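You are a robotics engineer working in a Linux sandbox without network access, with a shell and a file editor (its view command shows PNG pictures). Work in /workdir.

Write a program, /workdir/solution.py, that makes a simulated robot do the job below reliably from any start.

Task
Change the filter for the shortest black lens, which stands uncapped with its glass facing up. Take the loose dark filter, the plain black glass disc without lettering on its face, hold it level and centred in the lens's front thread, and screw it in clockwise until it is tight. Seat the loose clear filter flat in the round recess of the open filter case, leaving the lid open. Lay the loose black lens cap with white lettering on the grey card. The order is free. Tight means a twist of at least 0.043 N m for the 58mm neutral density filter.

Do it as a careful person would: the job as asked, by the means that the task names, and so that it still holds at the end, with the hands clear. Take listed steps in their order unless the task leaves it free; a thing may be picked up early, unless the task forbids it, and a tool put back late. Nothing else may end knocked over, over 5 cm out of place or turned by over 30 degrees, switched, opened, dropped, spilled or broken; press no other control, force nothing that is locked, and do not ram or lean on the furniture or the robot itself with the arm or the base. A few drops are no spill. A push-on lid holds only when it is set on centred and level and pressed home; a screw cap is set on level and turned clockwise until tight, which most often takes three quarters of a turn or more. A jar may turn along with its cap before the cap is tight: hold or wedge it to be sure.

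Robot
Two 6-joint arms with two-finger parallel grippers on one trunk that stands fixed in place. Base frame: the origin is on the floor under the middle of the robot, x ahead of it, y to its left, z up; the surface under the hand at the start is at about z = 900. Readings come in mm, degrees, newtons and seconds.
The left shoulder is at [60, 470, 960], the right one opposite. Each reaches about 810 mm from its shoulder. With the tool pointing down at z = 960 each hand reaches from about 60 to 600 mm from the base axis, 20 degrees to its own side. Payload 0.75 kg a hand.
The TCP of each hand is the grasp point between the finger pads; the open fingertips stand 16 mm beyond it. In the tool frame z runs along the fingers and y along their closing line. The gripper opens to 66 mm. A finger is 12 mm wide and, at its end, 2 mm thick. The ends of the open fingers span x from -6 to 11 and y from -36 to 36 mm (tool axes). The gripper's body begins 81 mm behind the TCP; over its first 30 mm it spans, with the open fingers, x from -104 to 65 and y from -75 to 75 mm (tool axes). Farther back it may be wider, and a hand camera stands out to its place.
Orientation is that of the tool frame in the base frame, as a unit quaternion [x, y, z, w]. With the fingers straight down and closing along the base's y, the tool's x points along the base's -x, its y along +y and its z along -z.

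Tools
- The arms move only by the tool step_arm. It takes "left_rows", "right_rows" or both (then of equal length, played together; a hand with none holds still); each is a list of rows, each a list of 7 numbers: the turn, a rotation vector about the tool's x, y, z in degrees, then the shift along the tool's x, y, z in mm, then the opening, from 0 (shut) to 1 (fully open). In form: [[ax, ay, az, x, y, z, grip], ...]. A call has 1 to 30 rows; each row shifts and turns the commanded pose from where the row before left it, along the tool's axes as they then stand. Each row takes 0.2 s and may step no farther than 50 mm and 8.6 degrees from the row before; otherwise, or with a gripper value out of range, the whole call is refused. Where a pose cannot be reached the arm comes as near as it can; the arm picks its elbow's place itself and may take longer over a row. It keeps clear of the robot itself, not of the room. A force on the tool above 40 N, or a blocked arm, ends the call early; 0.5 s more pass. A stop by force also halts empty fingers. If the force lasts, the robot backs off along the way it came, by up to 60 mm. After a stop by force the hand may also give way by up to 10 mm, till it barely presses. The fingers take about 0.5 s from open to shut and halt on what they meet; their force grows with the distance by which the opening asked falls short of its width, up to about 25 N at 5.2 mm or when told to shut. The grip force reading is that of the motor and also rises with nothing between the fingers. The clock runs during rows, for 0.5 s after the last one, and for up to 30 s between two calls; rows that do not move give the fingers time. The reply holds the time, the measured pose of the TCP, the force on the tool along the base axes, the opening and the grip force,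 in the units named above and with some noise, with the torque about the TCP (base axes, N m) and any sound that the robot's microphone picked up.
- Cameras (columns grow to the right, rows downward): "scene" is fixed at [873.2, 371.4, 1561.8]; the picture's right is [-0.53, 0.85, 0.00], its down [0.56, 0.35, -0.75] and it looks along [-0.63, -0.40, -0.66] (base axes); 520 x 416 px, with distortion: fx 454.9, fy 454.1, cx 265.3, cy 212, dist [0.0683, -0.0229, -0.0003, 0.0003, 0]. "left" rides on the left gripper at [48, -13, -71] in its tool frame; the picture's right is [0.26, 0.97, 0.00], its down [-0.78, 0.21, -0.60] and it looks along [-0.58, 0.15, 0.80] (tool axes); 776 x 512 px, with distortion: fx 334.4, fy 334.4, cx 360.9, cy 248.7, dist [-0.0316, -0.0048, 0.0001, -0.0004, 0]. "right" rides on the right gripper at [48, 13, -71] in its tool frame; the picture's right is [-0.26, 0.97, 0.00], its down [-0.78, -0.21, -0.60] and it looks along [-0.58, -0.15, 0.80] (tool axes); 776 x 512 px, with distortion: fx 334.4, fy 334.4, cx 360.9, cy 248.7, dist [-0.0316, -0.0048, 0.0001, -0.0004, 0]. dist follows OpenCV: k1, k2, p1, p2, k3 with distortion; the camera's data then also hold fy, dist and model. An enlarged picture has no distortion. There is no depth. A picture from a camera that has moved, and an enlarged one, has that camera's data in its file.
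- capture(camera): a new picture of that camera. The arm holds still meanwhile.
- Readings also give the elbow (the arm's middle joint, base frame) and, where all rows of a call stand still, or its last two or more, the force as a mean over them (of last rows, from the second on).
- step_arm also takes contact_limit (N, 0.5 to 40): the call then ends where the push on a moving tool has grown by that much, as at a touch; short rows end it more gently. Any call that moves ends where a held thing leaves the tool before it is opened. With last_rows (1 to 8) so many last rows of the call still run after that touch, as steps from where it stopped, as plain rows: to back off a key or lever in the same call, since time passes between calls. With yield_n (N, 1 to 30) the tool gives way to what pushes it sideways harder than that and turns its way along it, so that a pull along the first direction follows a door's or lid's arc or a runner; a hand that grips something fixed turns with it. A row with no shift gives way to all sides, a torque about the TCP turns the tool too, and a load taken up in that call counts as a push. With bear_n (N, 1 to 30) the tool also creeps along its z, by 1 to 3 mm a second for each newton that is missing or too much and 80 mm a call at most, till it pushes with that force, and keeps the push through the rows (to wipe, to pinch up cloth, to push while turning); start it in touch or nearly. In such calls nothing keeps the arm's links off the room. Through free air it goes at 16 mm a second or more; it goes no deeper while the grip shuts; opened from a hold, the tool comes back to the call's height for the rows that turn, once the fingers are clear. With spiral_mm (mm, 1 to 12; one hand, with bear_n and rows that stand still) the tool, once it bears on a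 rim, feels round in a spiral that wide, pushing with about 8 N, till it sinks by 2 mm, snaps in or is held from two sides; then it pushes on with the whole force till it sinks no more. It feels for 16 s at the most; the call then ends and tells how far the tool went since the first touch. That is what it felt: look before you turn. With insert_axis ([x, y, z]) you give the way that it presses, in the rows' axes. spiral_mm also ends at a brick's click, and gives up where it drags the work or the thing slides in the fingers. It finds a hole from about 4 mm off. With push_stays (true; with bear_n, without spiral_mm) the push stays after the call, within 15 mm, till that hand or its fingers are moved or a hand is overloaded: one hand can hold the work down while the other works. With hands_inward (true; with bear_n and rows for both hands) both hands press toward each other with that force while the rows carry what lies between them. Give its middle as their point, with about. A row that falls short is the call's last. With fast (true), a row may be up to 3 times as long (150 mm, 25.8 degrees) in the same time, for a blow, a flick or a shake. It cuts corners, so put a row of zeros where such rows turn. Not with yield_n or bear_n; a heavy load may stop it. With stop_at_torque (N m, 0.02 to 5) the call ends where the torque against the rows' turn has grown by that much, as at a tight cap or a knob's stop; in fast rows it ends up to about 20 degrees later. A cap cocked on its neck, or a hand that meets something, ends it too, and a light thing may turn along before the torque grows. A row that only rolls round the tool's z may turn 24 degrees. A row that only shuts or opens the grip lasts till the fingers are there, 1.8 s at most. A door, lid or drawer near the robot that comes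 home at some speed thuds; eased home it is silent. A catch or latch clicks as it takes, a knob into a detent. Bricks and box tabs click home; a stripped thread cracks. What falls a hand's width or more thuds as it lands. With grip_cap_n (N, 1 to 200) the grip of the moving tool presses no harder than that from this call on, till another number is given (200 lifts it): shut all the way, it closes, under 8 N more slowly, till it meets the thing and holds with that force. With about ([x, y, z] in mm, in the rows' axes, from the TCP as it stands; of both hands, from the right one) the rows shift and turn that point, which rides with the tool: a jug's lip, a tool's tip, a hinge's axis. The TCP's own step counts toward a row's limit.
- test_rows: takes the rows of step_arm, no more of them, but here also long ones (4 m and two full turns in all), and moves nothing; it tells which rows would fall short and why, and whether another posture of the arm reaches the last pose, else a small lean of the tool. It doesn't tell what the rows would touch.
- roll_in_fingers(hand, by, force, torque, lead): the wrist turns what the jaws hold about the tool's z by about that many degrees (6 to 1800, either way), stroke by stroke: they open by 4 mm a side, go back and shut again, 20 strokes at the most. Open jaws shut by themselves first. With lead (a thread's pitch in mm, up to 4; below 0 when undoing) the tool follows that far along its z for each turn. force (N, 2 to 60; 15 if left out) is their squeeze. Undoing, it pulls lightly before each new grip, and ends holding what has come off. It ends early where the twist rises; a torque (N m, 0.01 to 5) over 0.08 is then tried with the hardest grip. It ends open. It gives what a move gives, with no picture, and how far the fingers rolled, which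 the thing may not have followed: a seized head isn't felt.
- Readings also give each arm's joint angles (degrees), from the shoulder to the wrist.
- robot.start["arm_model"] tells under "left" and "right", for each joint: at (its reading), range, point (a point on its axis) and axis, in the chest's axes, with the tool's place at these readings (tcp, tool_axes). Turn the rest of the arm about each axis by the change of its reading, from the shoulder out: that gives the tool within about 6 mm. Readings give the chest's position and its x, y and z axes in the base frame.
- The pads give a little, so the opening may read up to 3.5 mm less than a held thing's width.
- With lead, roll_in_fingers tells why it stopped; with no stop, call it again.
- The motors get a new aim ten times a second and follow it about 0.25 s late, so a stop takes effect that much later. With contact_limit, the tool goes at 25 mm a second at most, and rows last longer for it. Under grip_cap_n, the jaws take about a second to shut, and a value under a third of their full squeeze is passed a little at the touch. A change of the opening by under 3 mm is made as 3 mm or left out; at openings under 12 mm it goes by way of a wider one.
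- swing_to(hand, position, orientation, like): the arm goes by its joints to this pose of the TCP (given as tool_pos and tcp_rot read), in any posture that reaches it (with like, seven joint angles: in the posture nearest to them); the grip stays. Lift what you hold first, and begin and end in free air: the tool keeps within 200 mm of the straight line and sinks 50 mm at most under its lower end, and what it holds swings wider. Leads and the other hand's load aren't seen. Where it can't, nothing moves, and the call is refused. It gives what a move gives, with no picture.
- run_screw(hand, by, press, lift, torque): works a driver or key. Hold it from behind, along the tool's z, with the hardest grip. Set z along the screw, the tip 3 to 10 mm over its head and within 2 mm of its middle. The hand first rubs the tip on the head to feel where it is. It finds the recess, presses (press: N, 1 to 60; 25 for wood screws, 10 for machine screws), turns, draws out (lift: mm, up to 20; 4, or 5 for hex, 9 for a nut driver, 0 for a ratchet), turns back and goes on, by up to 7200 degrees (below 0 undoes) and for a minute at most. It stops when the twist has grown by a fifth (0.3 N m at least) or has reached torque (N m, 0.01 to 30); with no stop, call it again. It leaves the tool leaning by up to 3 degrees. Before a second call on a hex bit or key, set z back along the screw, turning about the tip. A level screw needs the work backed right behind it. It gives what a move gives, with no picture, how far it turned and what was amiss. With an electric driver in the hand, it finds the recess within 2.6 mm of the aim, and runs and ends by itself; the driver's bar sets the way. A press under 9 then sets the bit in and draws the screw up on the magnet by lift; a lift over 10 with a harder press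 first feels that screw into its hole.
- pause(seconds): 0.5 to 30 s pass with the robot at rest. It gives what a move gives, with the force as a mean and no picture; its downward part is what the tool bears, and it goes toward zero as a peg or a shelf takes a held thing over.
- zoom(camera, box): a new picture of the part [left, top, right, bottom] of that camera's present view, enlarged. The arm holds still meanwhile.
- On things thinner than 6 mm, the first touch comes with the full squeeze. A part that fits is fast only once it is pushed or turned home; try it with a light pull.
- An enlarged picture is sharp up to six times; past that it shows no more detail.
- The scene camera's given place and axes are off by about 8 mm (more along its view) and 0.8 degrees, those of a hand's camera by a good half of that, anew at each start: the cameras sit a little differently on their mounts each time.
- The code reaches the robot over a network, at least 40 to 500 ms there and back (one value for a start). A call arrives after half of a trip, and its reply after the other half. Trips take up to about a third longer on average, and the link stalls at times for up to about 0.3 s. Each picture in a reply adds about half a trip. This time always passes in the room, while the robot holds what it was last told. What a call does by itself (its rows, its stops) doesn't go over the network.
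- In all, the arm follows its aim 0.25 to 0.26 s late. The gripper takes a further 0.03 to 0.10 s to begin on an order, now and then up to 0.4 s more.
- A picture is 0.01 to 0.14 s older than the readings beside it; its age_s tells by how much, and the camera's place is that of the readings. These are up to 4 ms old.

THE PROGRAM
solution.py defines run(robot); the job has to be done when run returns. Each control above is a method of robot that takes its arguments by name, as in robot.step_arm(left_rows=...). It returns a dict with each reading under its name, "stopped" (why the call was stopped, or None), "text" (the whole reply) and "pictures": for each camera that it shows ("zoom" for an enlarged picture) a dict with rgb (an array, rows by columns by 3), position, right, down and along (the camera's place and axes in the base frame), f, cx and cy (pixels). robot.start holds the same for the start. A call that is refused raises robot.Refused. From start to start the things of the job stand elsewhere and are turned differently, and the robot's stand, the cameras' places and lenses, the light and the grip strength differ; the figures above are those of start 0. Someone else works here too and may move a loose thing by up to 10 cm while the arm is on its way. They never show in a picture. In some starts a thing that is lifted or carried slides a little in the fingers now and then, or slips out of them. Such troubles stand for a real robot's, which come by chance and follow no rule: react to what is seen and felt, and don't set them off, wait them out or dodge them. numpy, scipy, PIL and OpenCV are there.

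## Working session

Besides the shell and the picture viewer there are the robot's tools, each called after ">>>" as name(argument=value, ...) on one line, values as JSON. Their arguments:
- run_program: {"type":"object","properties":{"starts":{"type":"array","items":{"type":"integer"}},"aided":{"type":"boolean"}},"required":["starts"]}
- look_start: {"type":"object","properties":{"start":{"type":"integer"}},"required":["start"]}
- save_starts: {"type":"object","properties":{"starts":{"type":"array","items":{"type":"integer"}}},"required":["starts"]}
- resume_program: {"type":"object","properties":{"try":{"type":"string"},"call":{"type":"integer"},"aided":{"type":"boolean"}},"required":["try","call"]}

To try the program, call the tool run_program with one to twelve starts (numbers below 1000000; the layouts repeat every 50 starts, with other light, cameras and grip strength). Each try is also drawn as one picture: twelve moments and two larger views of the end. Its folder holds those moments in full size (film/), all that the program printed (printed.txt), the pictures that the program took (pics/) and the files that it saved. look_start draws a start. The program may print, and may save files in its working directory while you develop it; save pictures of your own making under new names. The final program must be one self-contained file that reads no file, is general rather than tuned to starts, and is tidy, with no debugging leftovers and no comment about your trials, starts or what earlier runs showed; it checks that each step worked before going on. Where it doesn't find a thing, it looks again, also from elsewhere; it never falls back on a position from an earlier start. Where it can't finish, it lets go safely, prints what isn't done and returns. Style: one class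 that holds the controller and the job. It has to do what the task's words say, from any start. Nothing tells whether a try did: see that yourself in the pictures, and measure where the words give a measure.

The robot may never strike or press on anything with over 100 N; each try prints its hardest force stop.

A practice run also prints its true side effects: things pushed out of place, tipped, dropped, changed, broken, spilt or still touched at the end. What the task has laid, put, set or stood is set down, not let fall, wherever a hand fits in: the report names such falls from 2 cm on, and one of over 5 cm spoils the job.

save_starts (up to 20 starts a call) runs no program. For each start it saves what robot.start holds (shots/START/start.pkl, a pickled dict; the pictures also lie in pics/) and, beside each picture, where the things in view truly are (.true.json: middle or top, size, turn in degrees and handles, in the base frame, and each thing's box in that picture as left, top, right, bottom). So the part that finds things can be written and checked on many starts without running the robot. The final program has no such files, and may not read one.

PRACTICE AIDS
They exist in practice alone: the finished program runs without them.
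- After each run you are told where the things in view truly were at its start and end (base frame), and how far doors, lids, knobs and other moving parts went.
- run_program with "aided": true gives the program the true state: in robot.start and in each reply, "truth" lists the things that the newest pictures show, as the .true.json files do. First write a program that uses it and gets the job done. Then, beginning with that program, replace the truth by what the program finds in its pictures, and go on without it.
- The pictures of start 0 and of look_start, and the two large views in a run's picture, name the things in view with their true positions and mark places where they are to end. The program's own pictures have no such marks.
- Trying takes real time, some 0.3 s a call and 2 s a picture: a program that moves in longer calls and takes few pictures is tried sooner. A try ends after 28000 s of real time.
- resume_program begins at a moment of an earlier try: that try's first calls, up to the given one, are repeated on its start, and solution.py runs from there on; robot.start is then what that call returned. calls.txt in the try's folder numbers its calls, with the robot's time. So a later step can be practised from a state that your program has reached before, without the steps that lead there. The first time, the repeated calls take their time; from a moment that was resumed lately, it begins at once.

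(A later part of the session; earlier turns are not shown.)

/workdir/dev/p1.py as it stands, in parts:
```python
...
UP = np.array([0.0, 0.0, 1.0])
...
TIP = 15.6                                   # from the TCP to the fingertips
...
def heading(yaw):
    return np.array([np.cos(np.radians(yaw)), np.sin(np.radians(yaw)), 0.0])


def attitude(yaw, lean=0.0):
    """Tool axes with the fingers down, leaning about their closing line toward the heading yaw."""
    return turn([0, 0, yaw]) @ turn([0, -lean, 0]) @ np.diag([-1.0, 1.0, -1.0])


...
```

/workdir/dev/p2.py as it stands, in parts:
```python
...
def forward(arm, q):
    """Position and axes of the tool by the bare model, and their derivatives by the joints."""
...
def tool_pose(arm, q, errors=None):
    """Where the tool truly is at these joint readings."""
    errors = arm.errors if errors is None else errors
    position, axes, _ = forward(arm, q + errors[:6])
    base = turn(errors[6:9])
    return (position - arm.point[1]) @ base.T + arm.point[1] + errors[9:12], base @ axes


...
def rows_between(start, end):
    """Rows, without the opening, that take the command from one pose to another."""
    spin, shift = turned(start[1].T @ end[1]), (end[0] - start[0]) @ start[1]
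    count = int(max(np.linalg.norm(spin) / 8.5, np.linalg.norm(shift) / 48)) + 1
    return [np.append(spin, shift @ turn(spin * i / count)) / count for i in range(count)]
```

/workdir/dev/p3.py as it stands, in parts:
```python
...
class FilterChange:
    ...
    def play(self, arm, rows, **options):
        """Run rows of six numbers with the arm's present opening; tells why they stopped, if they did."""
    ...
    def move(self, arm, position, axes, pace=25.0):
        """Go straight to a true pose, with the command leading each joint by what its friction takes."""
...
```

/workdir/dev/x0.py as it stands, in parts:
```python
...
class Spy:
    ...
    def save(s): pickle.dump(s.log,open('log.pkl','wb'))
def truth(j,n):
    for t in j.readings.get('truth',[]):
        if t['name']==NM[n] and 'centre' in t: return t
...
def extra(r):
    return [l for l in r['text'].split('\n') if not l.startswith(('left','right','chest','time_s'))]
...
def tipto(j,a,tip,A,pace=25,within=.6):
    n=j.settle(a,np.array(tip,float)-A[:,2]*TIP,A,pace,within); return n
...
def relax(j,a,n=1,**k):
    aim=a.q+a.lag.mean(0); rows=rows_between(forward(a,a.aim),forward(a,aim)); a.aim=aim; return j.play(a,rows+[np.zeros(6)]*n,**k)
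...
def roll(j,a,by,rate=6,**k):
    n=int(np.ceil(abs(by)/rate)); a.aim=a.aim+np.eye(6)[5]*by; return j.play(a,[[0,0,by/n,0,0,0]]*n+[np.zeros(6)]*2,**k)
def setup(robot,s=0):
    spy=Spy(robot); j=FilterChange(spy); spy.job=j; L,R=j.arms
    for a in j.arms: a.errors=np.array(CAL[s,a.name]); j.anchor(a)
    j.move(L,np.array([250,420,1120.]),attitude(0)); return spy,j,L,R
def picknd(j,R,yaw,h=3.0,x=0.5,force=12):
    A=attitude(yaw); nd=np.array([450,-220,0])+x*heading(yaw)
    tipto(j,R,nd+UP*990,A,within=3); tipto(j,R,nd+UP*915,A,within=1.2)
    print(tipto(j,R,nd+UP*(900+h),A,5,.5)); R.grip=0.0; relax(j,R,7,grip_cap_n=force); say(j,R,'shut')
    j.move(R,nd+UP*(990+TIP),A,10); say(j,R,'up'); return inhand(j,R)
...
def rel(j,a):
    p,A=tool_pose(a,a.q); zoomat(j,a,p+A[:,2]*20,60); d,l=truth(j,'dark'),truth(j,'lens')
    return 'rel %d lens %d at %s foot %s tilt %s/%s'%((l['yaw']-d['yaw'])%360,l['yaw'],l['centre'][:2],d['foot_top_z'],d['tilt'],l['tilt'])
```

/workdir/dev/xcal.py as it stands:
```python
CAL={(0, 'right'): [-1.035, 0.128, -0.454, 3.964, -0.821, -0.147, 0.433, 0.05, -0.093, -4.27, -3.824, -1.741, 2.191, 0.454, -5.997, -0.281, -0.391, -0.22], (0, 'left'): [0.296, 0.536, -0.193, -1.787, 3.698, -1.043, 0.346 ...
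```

```bash
cd /workdir/dev
cat >> x0.py <<'E'
def press(j,a,k,n=2):
    aim=a.q+a.lag.mean(0)+k*np.array([0,1.25,.45,0,0,0]); rows=rows_between(forward(a,a.aim),forward(a,aim)); a.aim=aim; return j.play(a,rows+[np.zeros(6)]*n)
def stt(j,R,tag):
    p,A=tool_pose(R,R.q); r=j.readings; print(tag,'t%.0f'%r['time_s'],(p+A[:,2]*TIP).round(1),np.degrees(A[:2,2]).round(1),'q5 %.0f'%R.q[5],'Fz',r['right_wrist_force'][2],'Mz',r['right_moment'][2],rel(j,R),[e[:26] for e in extra(r)] or '')
E
cat > x10.py <<'E'
def run(robot):
    spy,j,L,R=setup(robot)
    st=lambda t:stt(j,R,t)
    try:
        picknd(j,R,40,h=3.8,force=20)
        yaw=47.6+165; A=attitude(yaw); ln=np.array([380,-120,0])+0.3*heading(yaw)
        tipto(j,R,ln+UP*985,A,15,2); tipto(j,R,ln+UP*968.5,A,5,.6); st('near'); stops=0
        j.move(R,ln+UP*(966.5+TIP),A,2); st('touch')
        for k in range(4):
            press(j,R,1.3); st('press')
            for i in range(4):
                s=roll(j,R,82,8,stop_at_torque=0.05); st('%d.%d'%(k,i))
                if s: stops+=1; R.aim=R.q.copy(); press(j,R,1.3)
                if stops>1: break
            if stops>1: break
            relax(j,R); R.grip=1.0; j.play(R,[np.zeros(6)]*3); roll(j,R,-165-R.q[5],22)
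            t=truth(j,'lens')['centre']; print(tipto(j,R,[t[0],t[1],966.0],A,3,.6)); R.grip=0.0; relax(j,R,6); st('shut')
    finally: spy.save()
E
cat p1.py p2.py p3.py x0.py xcal.py x10.py > ../solution.py
```

```text
(no output)
```

>>> run_program(starts=[0], aided=true)

```text
start 0: the program ran to its end; ended at 106 s after 64 calls; force stops 0; side effects: filter nd58 is still touched; picture: runs/018_start0/film.png
truly, at the start (base frame, mm): standard prime lens middle [380.0, -120.0, 936.0], turned -90.0 degrees; 58mm UV filter middle [405.0, 121.0, 903.0], turned 66.0 degrees; 58mm UV filter case top [511.0, 247.0, 903.0], turned -131.0 degrees; standard prime front cap middle [284.0, -168.0, 904.0], turned -169.0 degrees; plastic grey card middle [530.0, -71.0, 901.0], turned 84.0 degrees; standard lens focus ring middle [380.0, -120.0, 949.0], turned to 0.0 degrees (shut 0.0, open 110.0); standard prime rear cap middle [380.0, -120.0, 907.0], turned -90.0 degrees; 58mm neutral density filter middle [450.0, -220.0, 903.0], turned -90.0 degrees; 58mm UV filter case lid middle [451.0, 298.0, 905.0], turned to 175.0 degrees (shut 0.0, open 175.0); 58mm UV filter case middle [511.0, 247.0, 904.0], turned -131.0 degrees
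truly, at the end (base frame, mm): standard prime lens middle [381.0, -122.0, 936.0], turned -103.0 degrees; 58mm UV filter middle [405.0, 121.0, 903.0], turned 66.0 degrees; 58mm UV filter case top [511.0, 247.0, 903.0], turned -131.0 degrees; standard prime front cap middle [284.0, -168.0, 904.0], turned -169.0 degrees; plastic grey card middle [530.0, -71.0, 901.0], turned 84.0 degrees; 58mm neutral density filter middle [381.0, -123.0, 965.0], turned 74.0 degrees; standard lens focus ring middle [381.0, -122.0, 949.0], turned to 0.0 degrees (shut 0.0, open 110.0); standard prime focus switch middle [377.0, -160.0, 931.0], slid to -0.0 (shut 0.0, open 4.0); standard prime rear cap middle [382.0, -122.0, 907.0], turned -103.0 degrees; 58mm neutral density filter case lid middle [650.0, -227.0, 922.0], turned to -0.0 degrees (shut 0.0, open 175.0); 58mm neutral density filter case middle [652.0, -227.0, 913.0], turned -71.0 degrees; 58mm UV filter case lid middle [451.0, 298.0, 905.0], turned to 175.0 degrees (shut 0.0, open 175.0); 77mm polarizing filter case lid middle [711.0, -205.0, 923.0], turned to -0.0 degrees (shut 0.0, open 175.0); 77mm polarizer ring middle [711.0, -205.0, 920.0], turned to -0.0 degrees (shut 0.0, open 360.0); 77mm polarizing filter middle [712.0, -205.0, 916.0], turned -56.0 degrees; 77mm polarizing filter case middle [713.0, -205.0, 914.0], turned -71.0 degrees
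truly, parts that move: standard lens focus ring turns from 0 (shut) to 110 (open) degrees: 0 at the start, 0 to 0 on the way, 0 at the end; 58mm UV filter case lid turns from 0 (shut) to 175 (open) degrees: 175 at the start, 175 to 175 on the way, 175 at the end; 58mm neutral density filter case lid turns from 0 (shut) to 175 (open) degrees: -0 at the start, -0 to -0 on the way, -0 at the end; 77mm polarizing filter case lid turns from 0 (shut) to 175 (open) degrees: -0 at the start, -0 to -0 on the way, -0 at the end; 77mm polarizer ring turns from 0 (shut) to 360 (open) degrees: -0 at the start, -0 to -0 on the way, -0 at the end; 77mm UV filter case lid turns from 0 (shut) to 175 (open) degrees: -0 at the start, -0 to -0 on the way, -0 at the end; standard prime focus switch slides from 0 (shut) to 4 (open) mm: -0 at the start, -0 to -0 on the way, -0 at the end
-0.09 -0.11 19.49] tilt [-0.85 -0.12] share 0.79 {'name': '58mm neutral density filter', 'centre': [450.0, -219.0, 991.0], 'size': [60.0, 60.0, 7.0], 'yaw': -90.0, 'tilt': 0, 'foot_top_z': [988.0, 995.0]}
near t41 [ 380.3 -120.2  968.3] [ 0.1 -0.1] q5 -165 Fz 0.3 Mz 0.04 rel 188 lens -90 at [381.0, -121.0] foot [965.0, 972.0] tilt 0/0 
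touch t43 [ 380.3 -120.7  966.5] [ 0.1 -0. ] q5 -165 Fz 8.8 Mz -0.02 rel 188 lens -90 at [381.0, -121.0] foot [963.0, 970.0] tilt 0/0 
press t44 [ 380.3 -120.7  966.5] [0. 0.] q5 -165 Fz 11.7 Mz -0.08 rel 188 lens -90 at [380.0, -121.0] foot [963.0, 970.0] tilt 0/0 
0.0 t49 [ 380.2 -120.6  966.1] [0.1 0. ] q5 -83 Fz 7.1 Mz 0.08 rel 269 lens -90 at [380.0, -121.0] foot [963.0, 970.0] tilt 0/0 
0.1 t52 [ 380.3 -120.9  965.7] [ 0.1 -0. ] q5 -1 Fz 9.3 Mz 0.04 rel 350 lens -91 at [380.0, -121.0] foot [962.0, 970.0] tilt 0/0 
0.2 t56 [ 380.4 -121.1  965.4] [ 0.1 -0. ] q5 81 Fz 12.5 Mz 0.03 rel 72 lens -91 at [380.0, -121.0] foot [962.0, 969.0] tilt 0/0 
0.3 t59 [ 380.3 -121.3  965.3] [-0.  -0.1] q5 163 Fz 8.0 Mz 0.05 rel 154 lens -91 at [380.0, -121.0] foot [962.0, 969.0] tilt 0/0 
1
shut t69 [ 380.3 -121.1  965.8] [-0.  0.] q5 -165 Fz -0.4 Mz 0.01 rel 154 lens -91 at [380.0, -122.0] foot [962.0, 969.0] tilt 0/0 
press t70 [ 380.5 -121.4  965.6] [0. 0.] q5 -165 Fz 12.5 Mz -0.03 rel 154 lens -91 at [380.0, -122.0] foot [962.0, 969.0] tilt 0/0 
1.0 t74 [ 380.6 -121.5  965.5] [0. 0.] q5 -83 Fz 10.6 Mz 0.07 rel 236 lens -91 at [380.0, -122.0] foot [962.0, 969.0] tilt 0/0 
1.1 t78 [ 380.7 -121.7  965.2] [0. 0.] q5 -2 Fz 11.5 Mz 0.02 rel 317 lens -92 at [380.0, -122.0] foot [962.0, 969.0] tilt 0/0 
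1.2 t81 [ 380.6 -121.7  965.1] [-0.1 -0. ] q5 81 Fz 5.9 Mz 0.03 rel 39 lens -92 at [380.0, -122.0] foot [962.0, 969.0] tilt 0/0 
1.3 t85 [ 380.3 -121.5  965. ] [-0.1  0. ] q5 162 Fz 8.4 Mz 0.09 rel 121 lens -92 at [380.0, -122.0] foot [961.0, 969.0] tilt 0/0 
2
shut t96 [ 381.2 -121.7  966.1] [ 0.2 -0. ] q5 -165 Fz 0.3 Mz -0.04 rel 121 lens -92 at [381.0, -123.0] foot [962.0, 969.0] tilt 0/0 
press t97 [ 381.4 -121.7  965.9] [0.3 0. ] q5 -166 Fz 15.4 Mz -0.01 rel 120 lens -92 at [381.0, -123.0] foot [961.0, 969.0] tilt 0/0 
2.0 t102 [ 381.9 -122.1  965.4] [0.3 0.1] q5 -96 Fz 7.7 Mz -0.17 rel 187 lens -95 at [381.0, -122.0] foot [961.0, 968.0] tilt 0/0 ['stopped in row 10 (right h']
2.1 t104 [ 382.3 -122.3  965.5] [0.3 0.2] q5 -92 Fz -0.5 Mz -0.05 rel 183 lens -103 at [382.0, -122.0] foot [961.0, 969.0] tilt 0/0 ['stopped in row 3 (right ha']
```

```bash
cd /workdir; head -c -2800 runs/018_start0/printed.txt
```

```text
(no output)
```

```bash
cd /workdir; ls; ls dev; wc -l dev/*.py
```

```text
dev
gam.py
mont.py
pics
runs
shots
solution.py
start0
tab.py
v
a1.py
a2.py
a3.py
a4.py
a5.py
ba.py
ba_008_start0_left.pkl
ba_008_start0_right.pkl
ba_008_start2_left.pkl
ba_008_start2_right.pkl
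ba_008_start39_left.pkl
ba_008_start39_right.pkl
ba_008_start5_left.pkl
ba_008_start5_right.pkl
base.py
e1.py
e2.py
e3.py
fing.py
o1.txt
o2.txt
p1.py
p2.py
p3.py
plot.py
t1.py
t2.py
t3.py
t4.py
t5.py
t6.py
truecal.pkl
views.pkl
vis.py
x0.py
x1.py
x10.py
x2.py
x3.py
x4.py
x5.py
x6.py
x7.py
x8.py
x9.py
xcal.py
   11 dev/a1.py
    8 dev/a2.py
   15 dev/a3.py
   23 dev/a4.py
   17 dev/a5.py
  113 dev/ba.py
   66 dev/base.py
   22 dev/e1.py
   22 dev/e2.py
   17 dev/e3.py
   48 dev/fing.py
  338 dev/p1.py
  117 dev/p2.py
   87 dev/p3.py
   15 dev/plot.py
   18 dev/t1.py
   32 dev/t2.py
   29 dev/t3.py
   18 dev/t4.py
   22 dev/t5.py
   17 dev/t6.py
   69 dev/vis.py
   58 dev/x0.py
   16 dev/x1.py
   18 dev/x10.py
   17 dev/x2.py
   17 dev/x3.py
   21 dev/x4.py
   17 dev/x5.py
   20 dev/x6.py
   17 dev/x7.py
   14 dev/x8.py
   16 dev/x9.py
    1 dev/xcal.py
 1356 total
```

```bash
cd /workdir/dev; cat p1.py
```

```text
"""Change a lens filter with two soft arms.

Each arm first calibrates itself against the things on the table, since its readings are some
degrees off. From then on it measures every part close up, beside its own fingertips, just before
it acts on it, and looks again afterwards. Lengths are in mm and angles in degrees.
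"""
from types import SimpleNamespace

import cv2
import numpy as np
from scipy.optimize import least_squares
from scipy.spatial.transform import Rotation

TABLE = 900.0
UP = np.array([0.0, 0.0, 1.0])
JOINTS = [0, 1, 3, 4, 5, 6]                  # the readings list one joint that doesn't move
SIDE = {"left": 1, "right": -1}
ZONE = np.array([[225.0, -520.0], [720.0, 560.0]])      # the part of the table that is searched
TIP = 15.6                                   # from the TCP to the fingertips
STRETCH = 3.0                                # what is left of an arm's reach, and of a joint's range
# Usual errors of an arm: its joints' zeros, the turn and shift of its base, those of its camera.
ERROR_SIZES = np.array([1.0, 1.0, 1.0, 3.0, 3.0, 3.0, 0.3, 0.3, 0.3, 5.0, 5.0, 5.0, 4.0, 4.0, 4.0, 0.4, 0.4, 0.4])
FLOOR = np.diag([0.15, 0.15, 0.15, 0.6, 0.6]) ** 2      # what no sighting is better than
# By how much the command leads each joint as it turns backward and forward, to begin with.
LAG = [[-0.17, -2.3, -1.1, -0.2, -0.5, -0.3], [0.17, -0.2, 0.2, 0.2, 0.5, 0.3]]
STILL = np.array([0.03, 0.04, 0.06, 0.07, 0.07, 0.3])      # a joint this near its goal is left alone


# ---------------------------------------------------------------------------------------- geometry

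def unit(v):
    return v / np.linalg.norm(v, axis=-1, keepdims=True)


def turn(vector):
    """Rotation matrix of a rotation vector."""
    return Rotation.from_rotvec(np.asarray(vector, float), degrees=True).as_matrix()


def turned(matrix):
    """Rotation vector of a rotation matrix."""
    return Rotation.from_matrix(matrix).as_rotvec(degrees=True)


def heading(yaw):
    return np.array([np.cos(np.radians(yaw)), np.sin(np.radians(yaw)), 0.0])


def attitude(yaw, lean=0.0):
    """Tool axes with the fingers down, leaning about their closing line toward the heading yaw."""
    return turn([0, 0, yaw]) @ turn([0, -lean, 0]) @ np.diag([-1.0, 1.0, -1.0])


def on_table(xy, height=0.0):
    return np.array([xy[0], xy[1], TABLE + height])


def solid(profile, half=(0.0, 0.0), hollow=False):
    """A stack of (radius, height) rings, or of rectangles if half their sides are given."""
    profile = np.array(profile, float)
    rings = [profile[:1]] + [np.linspace(a, b, int(abs(b[1] - a[1]) / 2.6) + 2)[1:]
                             for a, b in zip(profile, profile[1:])]
    return SimpleNamespace(rings=np.vstack(rings), half=np.array(half), hollow=hollow,
                           radius=profile[:, 0].max() + np.hypot(*half), height=profile[:, 1].max())


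FILTER = solid([(29.0, 0.0), (30.2, 2.0), (30.2, 6.5), (30.0, 6.9)])
SHAPES = {
    "clear": FILTER,
    "dark": FILTER,
    "cap": solid([(28.5, 0.0), (30.2, 3.0), (30.2, 6.6), (29.0, 8.0)]),
    "lens": solid([(33.0, 0.0), (33.4, 14.0), (37.0, 25.0), (37.0, 54.3), (34.7, 60.0), (32.5, 63.0)]),
    "case": solid([(31.0, 3.0), (31.0, 6.5)], hollow=True),
    "card": solid([(0.0, 0.0), (0.0, 1.8)], half=(65.0, 50.0)),
}
# The three straight edges that outline the end of the open finger on the tool's +y side.
FINGER_EDGES = np.array([[[0.04, 33.0, 15.60], [6.82, 33.0, 15.54]],
                         [[-2.12, 33.19, 13.61], [-9.20, 35.13, -6.39]],
                         [[8.68, 36.57, 13.53], [11.10, 41.71, 1.53]]])


# ---------------------------------------------------------------------------------------- pictures

def picture(raw):
    """A picture with its camera's data, its light (linear) and how yellow each pixel is."""
    rgb = cv2.GaussianBlur(raw["rgb"].astype(np.float32), (0, 0), 0.6)
    axes = np.array([raw["right"], raw["down"], raw["along"]]).T
    return SimpleNamespace(
        eye=np.array(raw["position"], float), axes=Rotation.from_matrix(axes).as_matrix(),
        f=np.array([raw["f"], raw.get("fy", raw["f"])]), c=np.array([raw["cx"], raw["cy"]]),
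        k=np.array(raw.get("dist", [0.0, 0.0])), size=np.array(rgb.shape[1::-1]),
        grey=rgb @ np.float32([0.5, 0.4, 0.1]),
        yellow=(rgb[..., 0] - rgb[..., 2]) / (rgb[..., 0] + rgb[..., 2] + 30))


def pixels(pic, points):
    """Pixels of points given in the camera's frame."""
    x = np.clip(points[..., :2] / np.maximum(points[..., 2:], 1.0), -1.6, 1.6)
    r2 = (x ** 2).sum(-1, keepdims=True)
    return x * (1 + pic.k[0] * r2 + pic.k[1] * r2 ** 2) * pic.f + pic.c


def rays(pic, uv):
    """Rays through pixels, in the camera's frame."""
    x = bent = (uv - pic.c) / pic.f
    for _ in range(6):
        r2 = (x ** 2).sum(-1, keepdims=True)
        x = bent / (1 + pic.k[0] * r2 + pic.k[1] * r2 ** 2)
    return np.concatenate([x, np.ones_like(x[..., :1])], -1)


def sample(image, uv):
    """Values at a two-dimensional array of pixels; NaN outside the image."""
    uv = uv.astype(np.float32)
    return cv2.remap(image, uv[..., 0], uv[..., 1], cv2.INTER_LINEAR, borderValue=np.nan)


def edge_marks(pic, points, along, outward):
    """Pixel, direction and outward normal of edge points given in the camera's frame."""
    uv = pixels(pic, points)
    tangent = unit(pixels(pic, points + 0.1 * along) - uv + 1e-9)
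    normal = tangent[:, ::-1] * [1, -1]
    flip = np.sign(((pixels(pic, points + 0.1 * outward) - uv) * normal).sum(1))
    return uv, tangent, normal * flip[:, None]


def find_edges(image, marks, reach, sign=1):
    """The strongest step from dark to light (sign 1) within reach pixels of each mark."""
    uv, tangent, normal = marks
    reach = round(reach)
    steps = np.arange(-reach - 4, reach + 4.1, 0.5)
    line = uv[:, None] + normal[:, None] * steps[:, None]
    values = np.mean([sample(image, line + k * tangent[:, None]) for k in (-1.2, 0, 1.2)], 0)
    log = np.log(values + 25)
    rise = np.nan_to_num(sign * (log[:, 8:] - log[:, :-8]))[:, 4:-4]
    best = rise.argmax(1) + 8
    light = np.take_along_axis(values, best[:, None] + sign * np.arange(-7, 8), 1) ** GAMMA
    low = np.minimum.accumulate(light[:, ::-1], 1)[:, ::-1]
    share = (low - low[:, :1]) / (low[:, -1:] - low[:, :1] + 1e-6)
    place = steps[best] + sign * (3.75 - 0.5 * share.sum(1))
    return uv + normal * place[:, None], (rise.max(1) > 0.3) & np.isfinite(place)


GAMMA = 1.6


def miss(shape, centre, axes, directions):
    """By how much rays from the camera pass outside the outline of a shape."""
    eye, d = -centre @ axes, directions @ axes
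    xy = eye[:2] + ((shape.rings[:, 1] - eye[2]) / d[:, 2:])[..., None] * d[:, None, :2]
    over = np.abs(xy) - shape.half
    out = np.hypot(*np.maximum(over, 0).T).T + np.minimum(over.max(-1), 0) - shape.rings[:, 0]
    return out.max(1) if shape.hollow else out.min(1)


def outline(pic, shape, centre, axes, count=96):
    """Marks along the outline of a shape that stands at centre, in the camera's frame."""
    angle = (np.arange(count) + 0.5) * 2 * np.pi / count
    out = np.stack([np.cos(angle), np.sin(angle), 0 * angle], 1)
    base = 0 * out
    if shape.half.any():
        base = out / np.abs(out).max(1, keepdims=True)
        out = np.trunc(base * 1.000001)
        base = base * np.append(shape.half, 0)
    rings = base[:, None] + out[:, None] * shape.rings[:, :1] + UP * shape.rings[:, 1:]
    rings = centre + rings @ axes.T
    outermost = np.abs(miss(shape, centre, axes, rings.reshape(-1, 3))).reshape(count, -1).argmin(1)
    return edge_marks(pic, rings[np.arange(count), outermost], np.cross(UP, out) @ axes.T, out @ axes.T)


def fit_outline(pic, shape, centre, axes, slack, tilt=4.0):
    """Fit a shape, guessed to within slack mm and tilt degrees, to its outline in a picture.

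    Returns its pose in the camera's frame, the share of the outline that was seen, and the
    covariance of the position and the tilt.
    """
    image = np.maximum(300 * pic.yellow + 15, 0) if shape.half.any() else pic.grey
    scale = np.linalg.norm(centre) / pic.f[0]
    reach, x = max(slack / scale, 3.0), np.zeros(6)
    stiff = np.array([0.01, 0.01, 0.01, 1 / tilt, 1 / tilt, 0.1])
    for reach in np.append(np.geomspace(reach, 3.0, int(np.log(reach / 3) / 0.7 + 1.5)), 3.0):
        uv, found = find_edges(image, outline(pic, shape, centre + x[:3], axes @ turn(x[3:])),
                               reach, -1 if shape.hollow else 1)
        if found.sum() < 20:
            return None
        seen, noise = rays(pic, uv[found]), max(0.25 * reach * scale, 0.12)

        def misses(y):
            return miss(shape, centre + y[:3], axes @ turn(y[3:]), seen) / noise

        fit = least_squares(lambda y: np.append(soften(misses(y)), 2 * stiff * y), x,
                            method="lm", max_nfev=60, xtol=1e-4, ftol=1e-4)
        x = fit.x
    good = np.abs(misses(x)) < 1.6
    rows = fit.jac[:-6][good]
    cover = np.linalg.inv(rows.T @ rows * 0.6 + np.diag([0.01, 0.01, 0.01, 0.003, 0.003, 0.01]))[:5, :5]
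    centre = centre + x[:3]
    cover[:3, :3] += np.outer(centre, centre) * (0.002 + 0.4 * scale / shape.radius) ** 2
    return SimpleNamespace(centre=centre, axes=axes @ turn(x[3:]), share=good.sum() / len(found), cover=cover)


def soften(residuals):
    """Residuals whose squares add up to the Cauchy loss, so that stray ones count little."""
    return np.sign(residuals) * np.sqrt(np.log1p(residuals ** 2))


def propose(pic, eye, axes, far):
    """Rough places (shape's name, xy, yaw) of what looks like a thing of the job from this pose."""
    cell = 2.0
    low, high = np.maximum(ZONE[0] - 70, eye[:2] - far), np.minimum(ZONE[1] + 70, eye[:2] + far)
    grid = np.stack(np.meshgrid(*[np.arange(a, b, cell) for a, b in zip(low, high)]), -1)
    uv = pixels(pic, (np.dstack([grid, np.full(grid.shape[:2], TABLE)]) - eye) @ axes)
    log, yellow = np.log(sample(pic.grey, uv) + 25), sample(pic.yellow, uv)
    darkest = cv2.erode(np.nan_to_num(log, nan=9.0), cv2.getStructuringElement(cv2.MORPH_ELLIPSE, (5, 5)))
    log = np.nan_to_num(log)
    spots = grid[::2, ::2]
    usable = (log[::2, ::2] > 0) & ((spots > ZONE[0]) & (spots < ZONE[1])).all(-1)
    usable &= np.linalg.norm(spots - eye[:2], axis=-1) < far - 60
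    if not usable.any():
        return []
    ways = np.array([heading(a)[:2] for a in range(0, 360, 15)])
    proposals = []

    def peaks(name, score, least, yaw=None):
        score = score * usable
        for _ in range(4):
            i = np.unravel_index(score.argmax(), score.shape)
            if score[i] < least:
                break
            proposals.append((name, spots[i], 0.0 if yaw is None else yaw[i]))
            score = score * (np.linalg.norm(spots - spots[i], axis=-1) > 40)

    def step(light, dark):
        return np.clip(sample(log, (light - low) / cell) - sample(darkest, (dark - low) / cell), 0, 0.7) / 0.7

    for name, rings in (("dark", [(30, 4)]), ("lens", [(33, 0), (37, 25), (37, 54), (33, 63)]), ("case", [(31, 4)])):
        radius, height = np.array(rings, float).T
        grow = (eye[2] - TABLE) / (eye[2] - TABLE - height)
        offset = spots[usable] - eye[:2]
        ring = ((offset @ ways.T)[..., None] * grow + radius * grow).argmax(-1)
        rim = eye[:2] + grow[ring, None] * (offset[:, None] + radius[ring, None] * ways)
        inside = np.clip(sample(log, (rim - 7 * ways - low) / cell) - sample(log, (rim + 1.5 * ways - low) / cell), 0, 1)
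        if name == "case":
            votes = np.minimum(step(rim - 7 * ways, rim + 2 * ways), step(rim - 18 * ways, rim + 2 * ways))
        else:
            votes = step(rim + 6 * ways, rim - 2 * ways)
        score = np.zeros(usable.shape, np.float32)
        score[usable] = np.nan_to_num(votes).mean(1)
        peaks(name, cv2.blur(score, (3, 3)) * 0.5 + score * 0.5, 0.6)

    wood = np.nan_to_num(yellow) > 0.5 * np.nanpercentile(yellow, 85)
    plain = ~wood & (log > np.percentile(log[wood], 50) - 0.85) if wood.any() else wood
    box = np.stack(np.meshgrid(*[np.arange(-100.0, 101, 2 * cell)] * 2), -1)
    scores = []
    for yaw in range(0, 180, 15):
        out = (np.abs(box @ turn([0, 0, yaw])[:2, :2]) - SHAPES["card"].half).max(-1)
        shares = [cv2.filter2D(mask[::2, ::2].astype(np.float32), -1, part / part.sum(), borderType=cv2.BORDER_CONSTANT)
                  for mask, part in ((plain, (out < -3) & (out > -20)), (wood, (out > 3) & (out < 15)))]
        scores.append(shares[0] * shares[1])
    peaks("card", np.max(scores, 0), 0.4, 15.0 * np.argmax(scores, 0))
    return proposals


def face_of(pic, fit):
    """Which of the three discs this is, by its face; None if it is none of them or can't be told."""
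    xy = np.stack(np.meshgrid(*[np.arange(-38.0, 38.1, 0.5)] * 2), -1)
    uv = pixels(pic, fit.centre + np.dstack([xy, np.full(xy.shape[:2], 6.0)]) @ fit.axes.T)
    grey, yellow, radius = sample(pic.grey, uv), sample(pic.yellow, uv), np.linalg.norm(xy, axis=-1)
    inside, around = radius < 20, (radius > 35) & np.isfinite(grey)
    if np.isnan(grey[inside]).any():
        return None
    ground = np.percentile(grey[around], 70)
    if np.percentile(grey[inside], 25) > 0.55 * ground:
        return "clear" if np.median(yellow[inside]) > 0.6 * np.median(yellow[around]) else None
    grey = cv2.GaussianBlur(np.nan_to_num(grey), (0, 0), 1.2)
    strokes = cv2.morphologyEx(grey, cv2.MORPH_TOPHAT, np.ones((19, 19))) / ground
    strokes = cv2.blur(strokes, (7, 7))
    run = np.arange(-15.0, 15.1)[:, None]
    lines = np.array([run * heading(a)[:2] + side * heading(a + 90)[:2] for a in range(0, 180, 6) for side in range(-4, 5, 2)])
    lettering = np.percentile(sample(strokes, 2 * lines + 76), 20, axis=1).max()
    fit.lettering = lettering
    return "cap" if lettering > 0.06 else "dark" if lettering < 0.04 else None


def detect(pic, eye, axes, far, doubt):
    """The things of the job in a picture taken from a pose that is known to doubt degrees."""
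    found = {}
    for name, xy, yaw in propose(pic, eye, axes, far):
        centre = (on_table(xy) - eye) @ axes
        fit = fit_outline(pic, SHAPES[name], centre, axes.T @ turn([0, 0, yaw]), 14 if name == "card" else 8, doubt + 1)
        if fit is None or fit.share < (0.6 if name == "card" else 0.68):
            continue
        distance = np.linalg.norm(centre)
        fit.height = (eye + axes @ fit.centre)[2] - TABLE
        if abs(fit.height) > 6 + distance * (0.03 + 0.02 * doubt):
            continue
        if name == "dark":
            name = face_of(pic, fit)
        if name and (name not in found or fit.share > found[name].share):
            found[name] = fit
    return found


def fit_fingers(pic, eye, axes, slack):
    """Edges of the open fingertips, as pairs (edge's ends in the tool frame, rays), or None.

    The camera is guessed to sit at eye with these axes in the tool frame, to within slack mm.
    """
    edges = np.vstack([FINGER_EDGES, FINGER_EDGES * [1, -1, 1]])
    ends = np.repeat(edges, 12, 0)
    along = ends[:, 1] - ends[:, 0]
    points = ends[:, 0] + along * np.tile(np.linspace(0, 1, 12), 6)[:, None]
    outward = points - np.array([1.0, 0.0, 8.0]) - [0, 34, 0] * np.sign(points)

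    def marks(x):
        at, to = eye + x[:3], turn(x[3:]) @ axes
        return edge_marks(pic, (points - at) @ to, unit(along) @ to, unit(outward) @ to)

    def misses(x):
        planes = unit(np.cross(ends[found, 0] - eye - x[:3], along[found]))
        return (seen @ (turn(x[3:]) @ axes).T * planes).sum(1) * pic.f[0]

    x = np.zeros(6)
    uv, tangent, normal = marks(x)
    span = np.arange(-1, 1.001, 0.02) * slack * pic.f[0] / 100
    shifts = np.stack(np.meshgrid(span, span), -1).reshape(-1, 1, 2)
    log = np.log(pic.grey + 25)
    votes = np.clip(np.nan_to_num(sample(log, uv + shifts + 5 * normal) - sample(log, uv + shifts - 5 * normal)), -0.7, 0.7)
    uv = uv + np.repeat([shifts[half.mean(1).argmax(), 0] for half in np.hsplit(votes, 2)], 36, 0)
    for reach in (12, 6, 3):
        uv, found = find_edges(pic.grey, (uv, tangent, normal), reach)
        if found.sum() < 66:
            return None
        seen = unit(rays(pic, uv[found]))
        x = least_squares(lambda y: np.append(soften(misses(y) * 4 / reach), y[3:]), x, method="lm").x
        uv, tangent, normal = marks(x)
    good = np.abs(misses(x)) < 1.2
    return (ends[found][good], seen[good]) if good.sum() >= 62 else None
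```

```bash
cd /workdir/dev; cat p2.py p3.py
```

```text
# --------------------------------------------------------------------------------------------- arms

def new_arm(name, start):
    """What is known of an arm: its model, its errors so far, and what its camera has seen."""
    model = start["arm_model"][name]
    chest = np.array(start["chest position"])
    axis = np.array(model["axis"])[JOINTS]
    tool, camera = Rotation.from_quat(start[name + "_tcp_rot"]).as_matrix(), picture(start["pictures"][name])
    return SimpleNamespace(
        name=name, at=np.array(model["at"])[JOINTS], range=np.array(model["range"])[JOINTS],
        point=np.array(model["point"])[JOINTS] + chest, axis=unit(axis), tcp=model["tcp"] + chest,
        axes=Rotation.from_matrix(np.transpose(model["tool_axes"])).as_matrix(),
        camera=camera, eye=(camera.eye - start[name + "_tool_pos"]) @ tool, gaze=tool.T @ camera.axes,
        errors=np.zeros(len(ERROR_SIZES)), sightings=[], fingers=None, calibrated=False,
        q=None, aim=None, lag=np.array(LAG), grip=1.0, held=None)


def forward(arm, q):
    """Position and axes of the tool by the bare model, and their derivatives by the joints."""
    spins = turn(((q - arm.at)[..., None] * arm.axis).reshape(-1, 3)).reshape(q.shape + (3, 3))
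    shift, axes, points, lines = np.zeros(q.shape[:-1] + (3,)), np.eye(3), [], []
    for i, point in enumerate(arm.point):
        points.append(shift + axes @ point)
        axes = axes @ spins[..., i, :, :]
        lines.append(axes @ arm.axis[i])
        shift = points[-1] - axes @ point
    position, lines = shift + axes @ arm.tcp, np.array(lines)
    slopes = np.concatenate([np.radians(np.cross(lines, position - np.array(points))), lines], -1)
    return position, axes @ arm.axes, slopes.T


def tool_pose(arm, q, errors=None):
    """Where the tool truly is at these joint readings."""
    errors = arm.errors if errors is None else errors
    position, axes, _ = forward(arm, q + errors[:6])
    base = turn(errors[6:9])
    return (position - arm.point[1]) @ base.T + arm.point[1] + errors[9:12], base @ axes


def camera_mount(arm, errors=None):
    """Place and axes of a hand's camera in its tool frame."""
    errors = arm.errors if errors is None else errors
    return arm.eye + errors[12:15], turn(errors[15:18]) @ arm.gaze


def camera_pose(arm, q, errors=None):
    position, axes = tool_pose(arm, q, errors)
    eye, gaze = camera_mount(arm, errors)
    return position + axes @ eye, axes @ gaze


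def joints_for(arm, position, axes, near=None):
    """The joint readings at which the tool truly has this pose, or None if it is out of reach."""
    base = turn(arm.errors[6:9])
    position, axes = (position - arm.point[1] - arm.errors[9:12]) @ base + arm.point[1], base.T @ axes
    links = np.linalg.norm(np.diff([arm.point[1], arm.point[2], arm.point[4], arm.tcp], axis=0), axis=1)
    spare = STRETCH if near is None else STRETCH / 3
    if np.linalg.norm(position - links[2] * axes[:, 2] - arm.point[1]) > links[0] + links[1] - spare:
        return None
    q = arm.at if near is None else near + arm.errors[:6]
    for _ in range(40):
        now, turned_to, slopes = forward(arm, q)
        step = np.linalg.lstsq(slopes, np.append(position - now, turned(axes @ turned_to.T)), rcond=None)[0]
        q = q + step / max(1.0, np.abs(step[:5]).max() / 12)
        if np.abs(step).max() < 1e-3:
            q = (q - arm.errors[:6] + 180) % 360 - 180
            return q if (np.abs(q - arm.range.mean(1)) < np.ptp(arm.range, axis=1) / 2 - spare).all() else None
    return None


def on_plane(eye, axes, point, rise=0.0, height=0.0):
    """The place on the table of a thing seen at point, sighted at a spot rise above its foot."""
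    ray = axes @ point + UP * rise
    return on_table(eye + ray * (TABLE + height + rise - eye[2]) / ray[2], height)


def calibrate(arm):
    """Estimate the errors of an arm's readings and of its camera's mount from all that it has seen."""
    seen = arm.sightings
    q, centres = np.array([s.q for s in seen]), np.array([s.fit.centre for s in seen])
    frames = np.array([s.fit.axes for s in seen])
    weights = np.array([np.linalg.cholesky(np.linalg.inv(s.fit.cover + FLOOR)).T for s in seen])

    def misses(x, marks, scale):
        errors, spots = x[:18], np.column_stack([x[18:].reshape(-1, 2), np.full(marks.max() + 1, TABLE)])
        eyes, axes = camera_pose(arm, q, errors)
        up = np.degrees(np.einsum("ni,nij->nj", axes[:, 2], frames))
        off = np.column_stack([np.einsum("ni,nij->nj", spots[marks] - eyes, axes) - centres, -up[:, 1], up[:, 0]])
        parts = [scale * soften(np.einsum("nij,nj->ni", weights, off).ravel() / scale), errors / ERROR_SIZES]
        if arm.fingers:
            ends, directions = arm.fingers
            eye, gaze = camera_mount(arm, errors)
            planes = unit(np.cross(ends[:, 0] - eye, ends[:, 1] - ends[:, 0]))
            parts.append((directions @ gaze.T * planes).sum(1) / 0.003)
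        return np.concatenate(parts)

    for jump, scale in ((5.0, 2.0),) if arm.calibrated else ((70.0, 20.0), (70.0, 4.0), (5.0, 2.0)):
        spots, marks, latest = [], [], {}
        for s in seen:
            spot = on_plane(*camera_pose(arm, s.q), s.fit.centre)[:2]
            if s.key not in latest or np.linalg.norm(spot - spots[latest[s.key]]) > jump:
                latest[s.key] = len(spots)
                spots.append(spot)
            marks.append(latest[s.key])
        fit = least_squares(misses, np.append(arm.errors, spots), args=(np.array(marks), scale),
                            method="lm", x_scale="jac", max_nfev=600, ftol=1e-4)
        arm.errors = fit.x[:18]
    return fit


def rows_between(start, end):
    """Rows, without the opening, that take the command from one pose to another."""
    spin, shift = turned(start[1].T @ end[1]), (end[0] - start[0]) @ start[1]
    count = int(max(np.linalg.norm(spin) / 8.5, np.linalg.norm(shift) / 48)) + 1
    return [np.append(spin, shift @ turn(spin * i / count)) / count for i in range(count)]


class Setback(Exception):
    """A step didn't go as it should."""


class FilterChange:
    """Moves the arms and does the job."""

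    def __init__(self, robot):
        self.robot, self.readings, self.places = robot, {}, {}
        self.arms = [new_arm(name, robot.start) for name in SIDE]
        self.handled = 0
        self.note(robot.start)

    # ------------------------------------------------------------------------------------- moving

    def note(self, reply):
        """Take in the readings of a reply; the tool's pose refines the rounded joint angles."""
        self.readings.update(reply)
        for arm in self.arms:
            q = np.array(self.readings[arm.name + "_joint angles"])[JOINTS]
            position, axes, slopes = forward(arm, q)
            read = Rotation.from_quat(self.readings[arm.name + "_tcp_rot"]).as_matrix()
            off = np.append(self.readings[arm.name + "_tool_pos"] - position, turned(read @ axes.T))
            arm.q = q + np.linalg.solve(slopes.T @ slopes + np.eye(6), slopes.T @ off)
        return reply

    def anchor(self, arm):
        """Give an arm an absolute command where it stands, so that its command is known."""
        arm.aim = arm.q + arm.lag.mean(0)
        position, axes, _ = forward(arm, arm.aim)
        self.note(self.robot.swing_to(hand=arm.name, position=position.tolist(),
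                                      orientation=Rotation.from_matrix(axes).as_quat().tolist(),
                                      like=self.readings[arm.name + "_joint angles"]))

    def play(self, arm, rows, **options):
        """Run rows of six numbers with the arm's present opening; tells why they stopped, if they did."""
        rows = [[*map(float, row), arm.grip] for row in rows]
        for first in range(0, len(rows), 30):
            reply = self.note(self.robot.step_arm(**{arm.name + "_rows": rows[first:first + 30]}, **options))
            if reply["stopped"]:
                arm.aim = arm.q + arm.lag.mean(0)
                return reply["stopped"]
        return None

    def move(self, arm, position, axes, pace=25.0):
        """Go straight to a true pose, with the command leading each joint by what its friction takes."""
        goal = joints_for(arm, position, axes)
        if goal is None:
            raise Setback("a pose is out of reach")
        start, facing = tool_pose(arm, arm.q)
        swing = np.degrees(np.cross(facing[:, 2], axes[:, 2])) / np.sinc(np.arccos(min(facing[:, 2] @ axes[:, 2], 1)) / np.pi)
        roll = turned((turn(swing) @ facing).T @ axes)[2]
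        roll += 360 * round((goal[5] - arm.q[5] - roll) / 360)
        count = int(1.5 * max(np.linalg.norm(position - start) / pace, np.hypot(np.linalg.norm(swing), roll) / 8)) + 1
        shares = 0.5 - 0.5 * np.cos(np.linspace(0, np.pi, count + 1))
        path = [arm.q]
        for share in shares[1:-1]:
            q = joints_for(arm, start + share * (position - start),
                           turn(share * swing) @ facing @ turn([0, 0, share * roll]), path[-1])
            path.append(arm.q + share * (goal - arm.q) if q is None else q)
        path = np.array(path + [goal])
        rates = np.diff(path, axis=0) / np.diff(shares)[:, None]
        ways = (np.sign(rates) * (np.abs(rates) > STILL))[[0, *range(count)]]
        rows = []
        for aim in path + arm.lag.mean(0) + ways * np.ptp(arm.lag, axis=0) / 2:
            rows += rows_between(forward(arm, arm.aim), forward(arm, aim))
            arm.aim = aim
        stopped = self.play(arm, rows + [np.zeros(6)])
        if stopped:
            raise Setback(stopped)
        surprise = (arm.aim - arm.q - arm.lag.mean(0)) * np.abs(ways[-1]) - ways[-1] * np.ptp(arm.lag, axis=0) / 2
        if np.abs(goal - path[0])[1:3].max() > 4:
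            arm.lag += 0.7 * surprise
        else:
            arm.lag += surprise * np.where(ways[-1] == [[-1], [1]], 0.5, 0.2)
        arm.lag.sort(0)

    def settle(self, arm, position, axes, pace=25.0, within=0.6):
        """Go to a pose, and correct till the tool is there."""
        for attempt in range(12):
            self.move(arm, position, axes, pace)
            now, facing = tool_pose(arm, arm.q)
            if np.linalg.norm(now - position) < within and np.linalg.norm(turned(facing @ axes.T)) < within:
                break
        return attempt + 1
```

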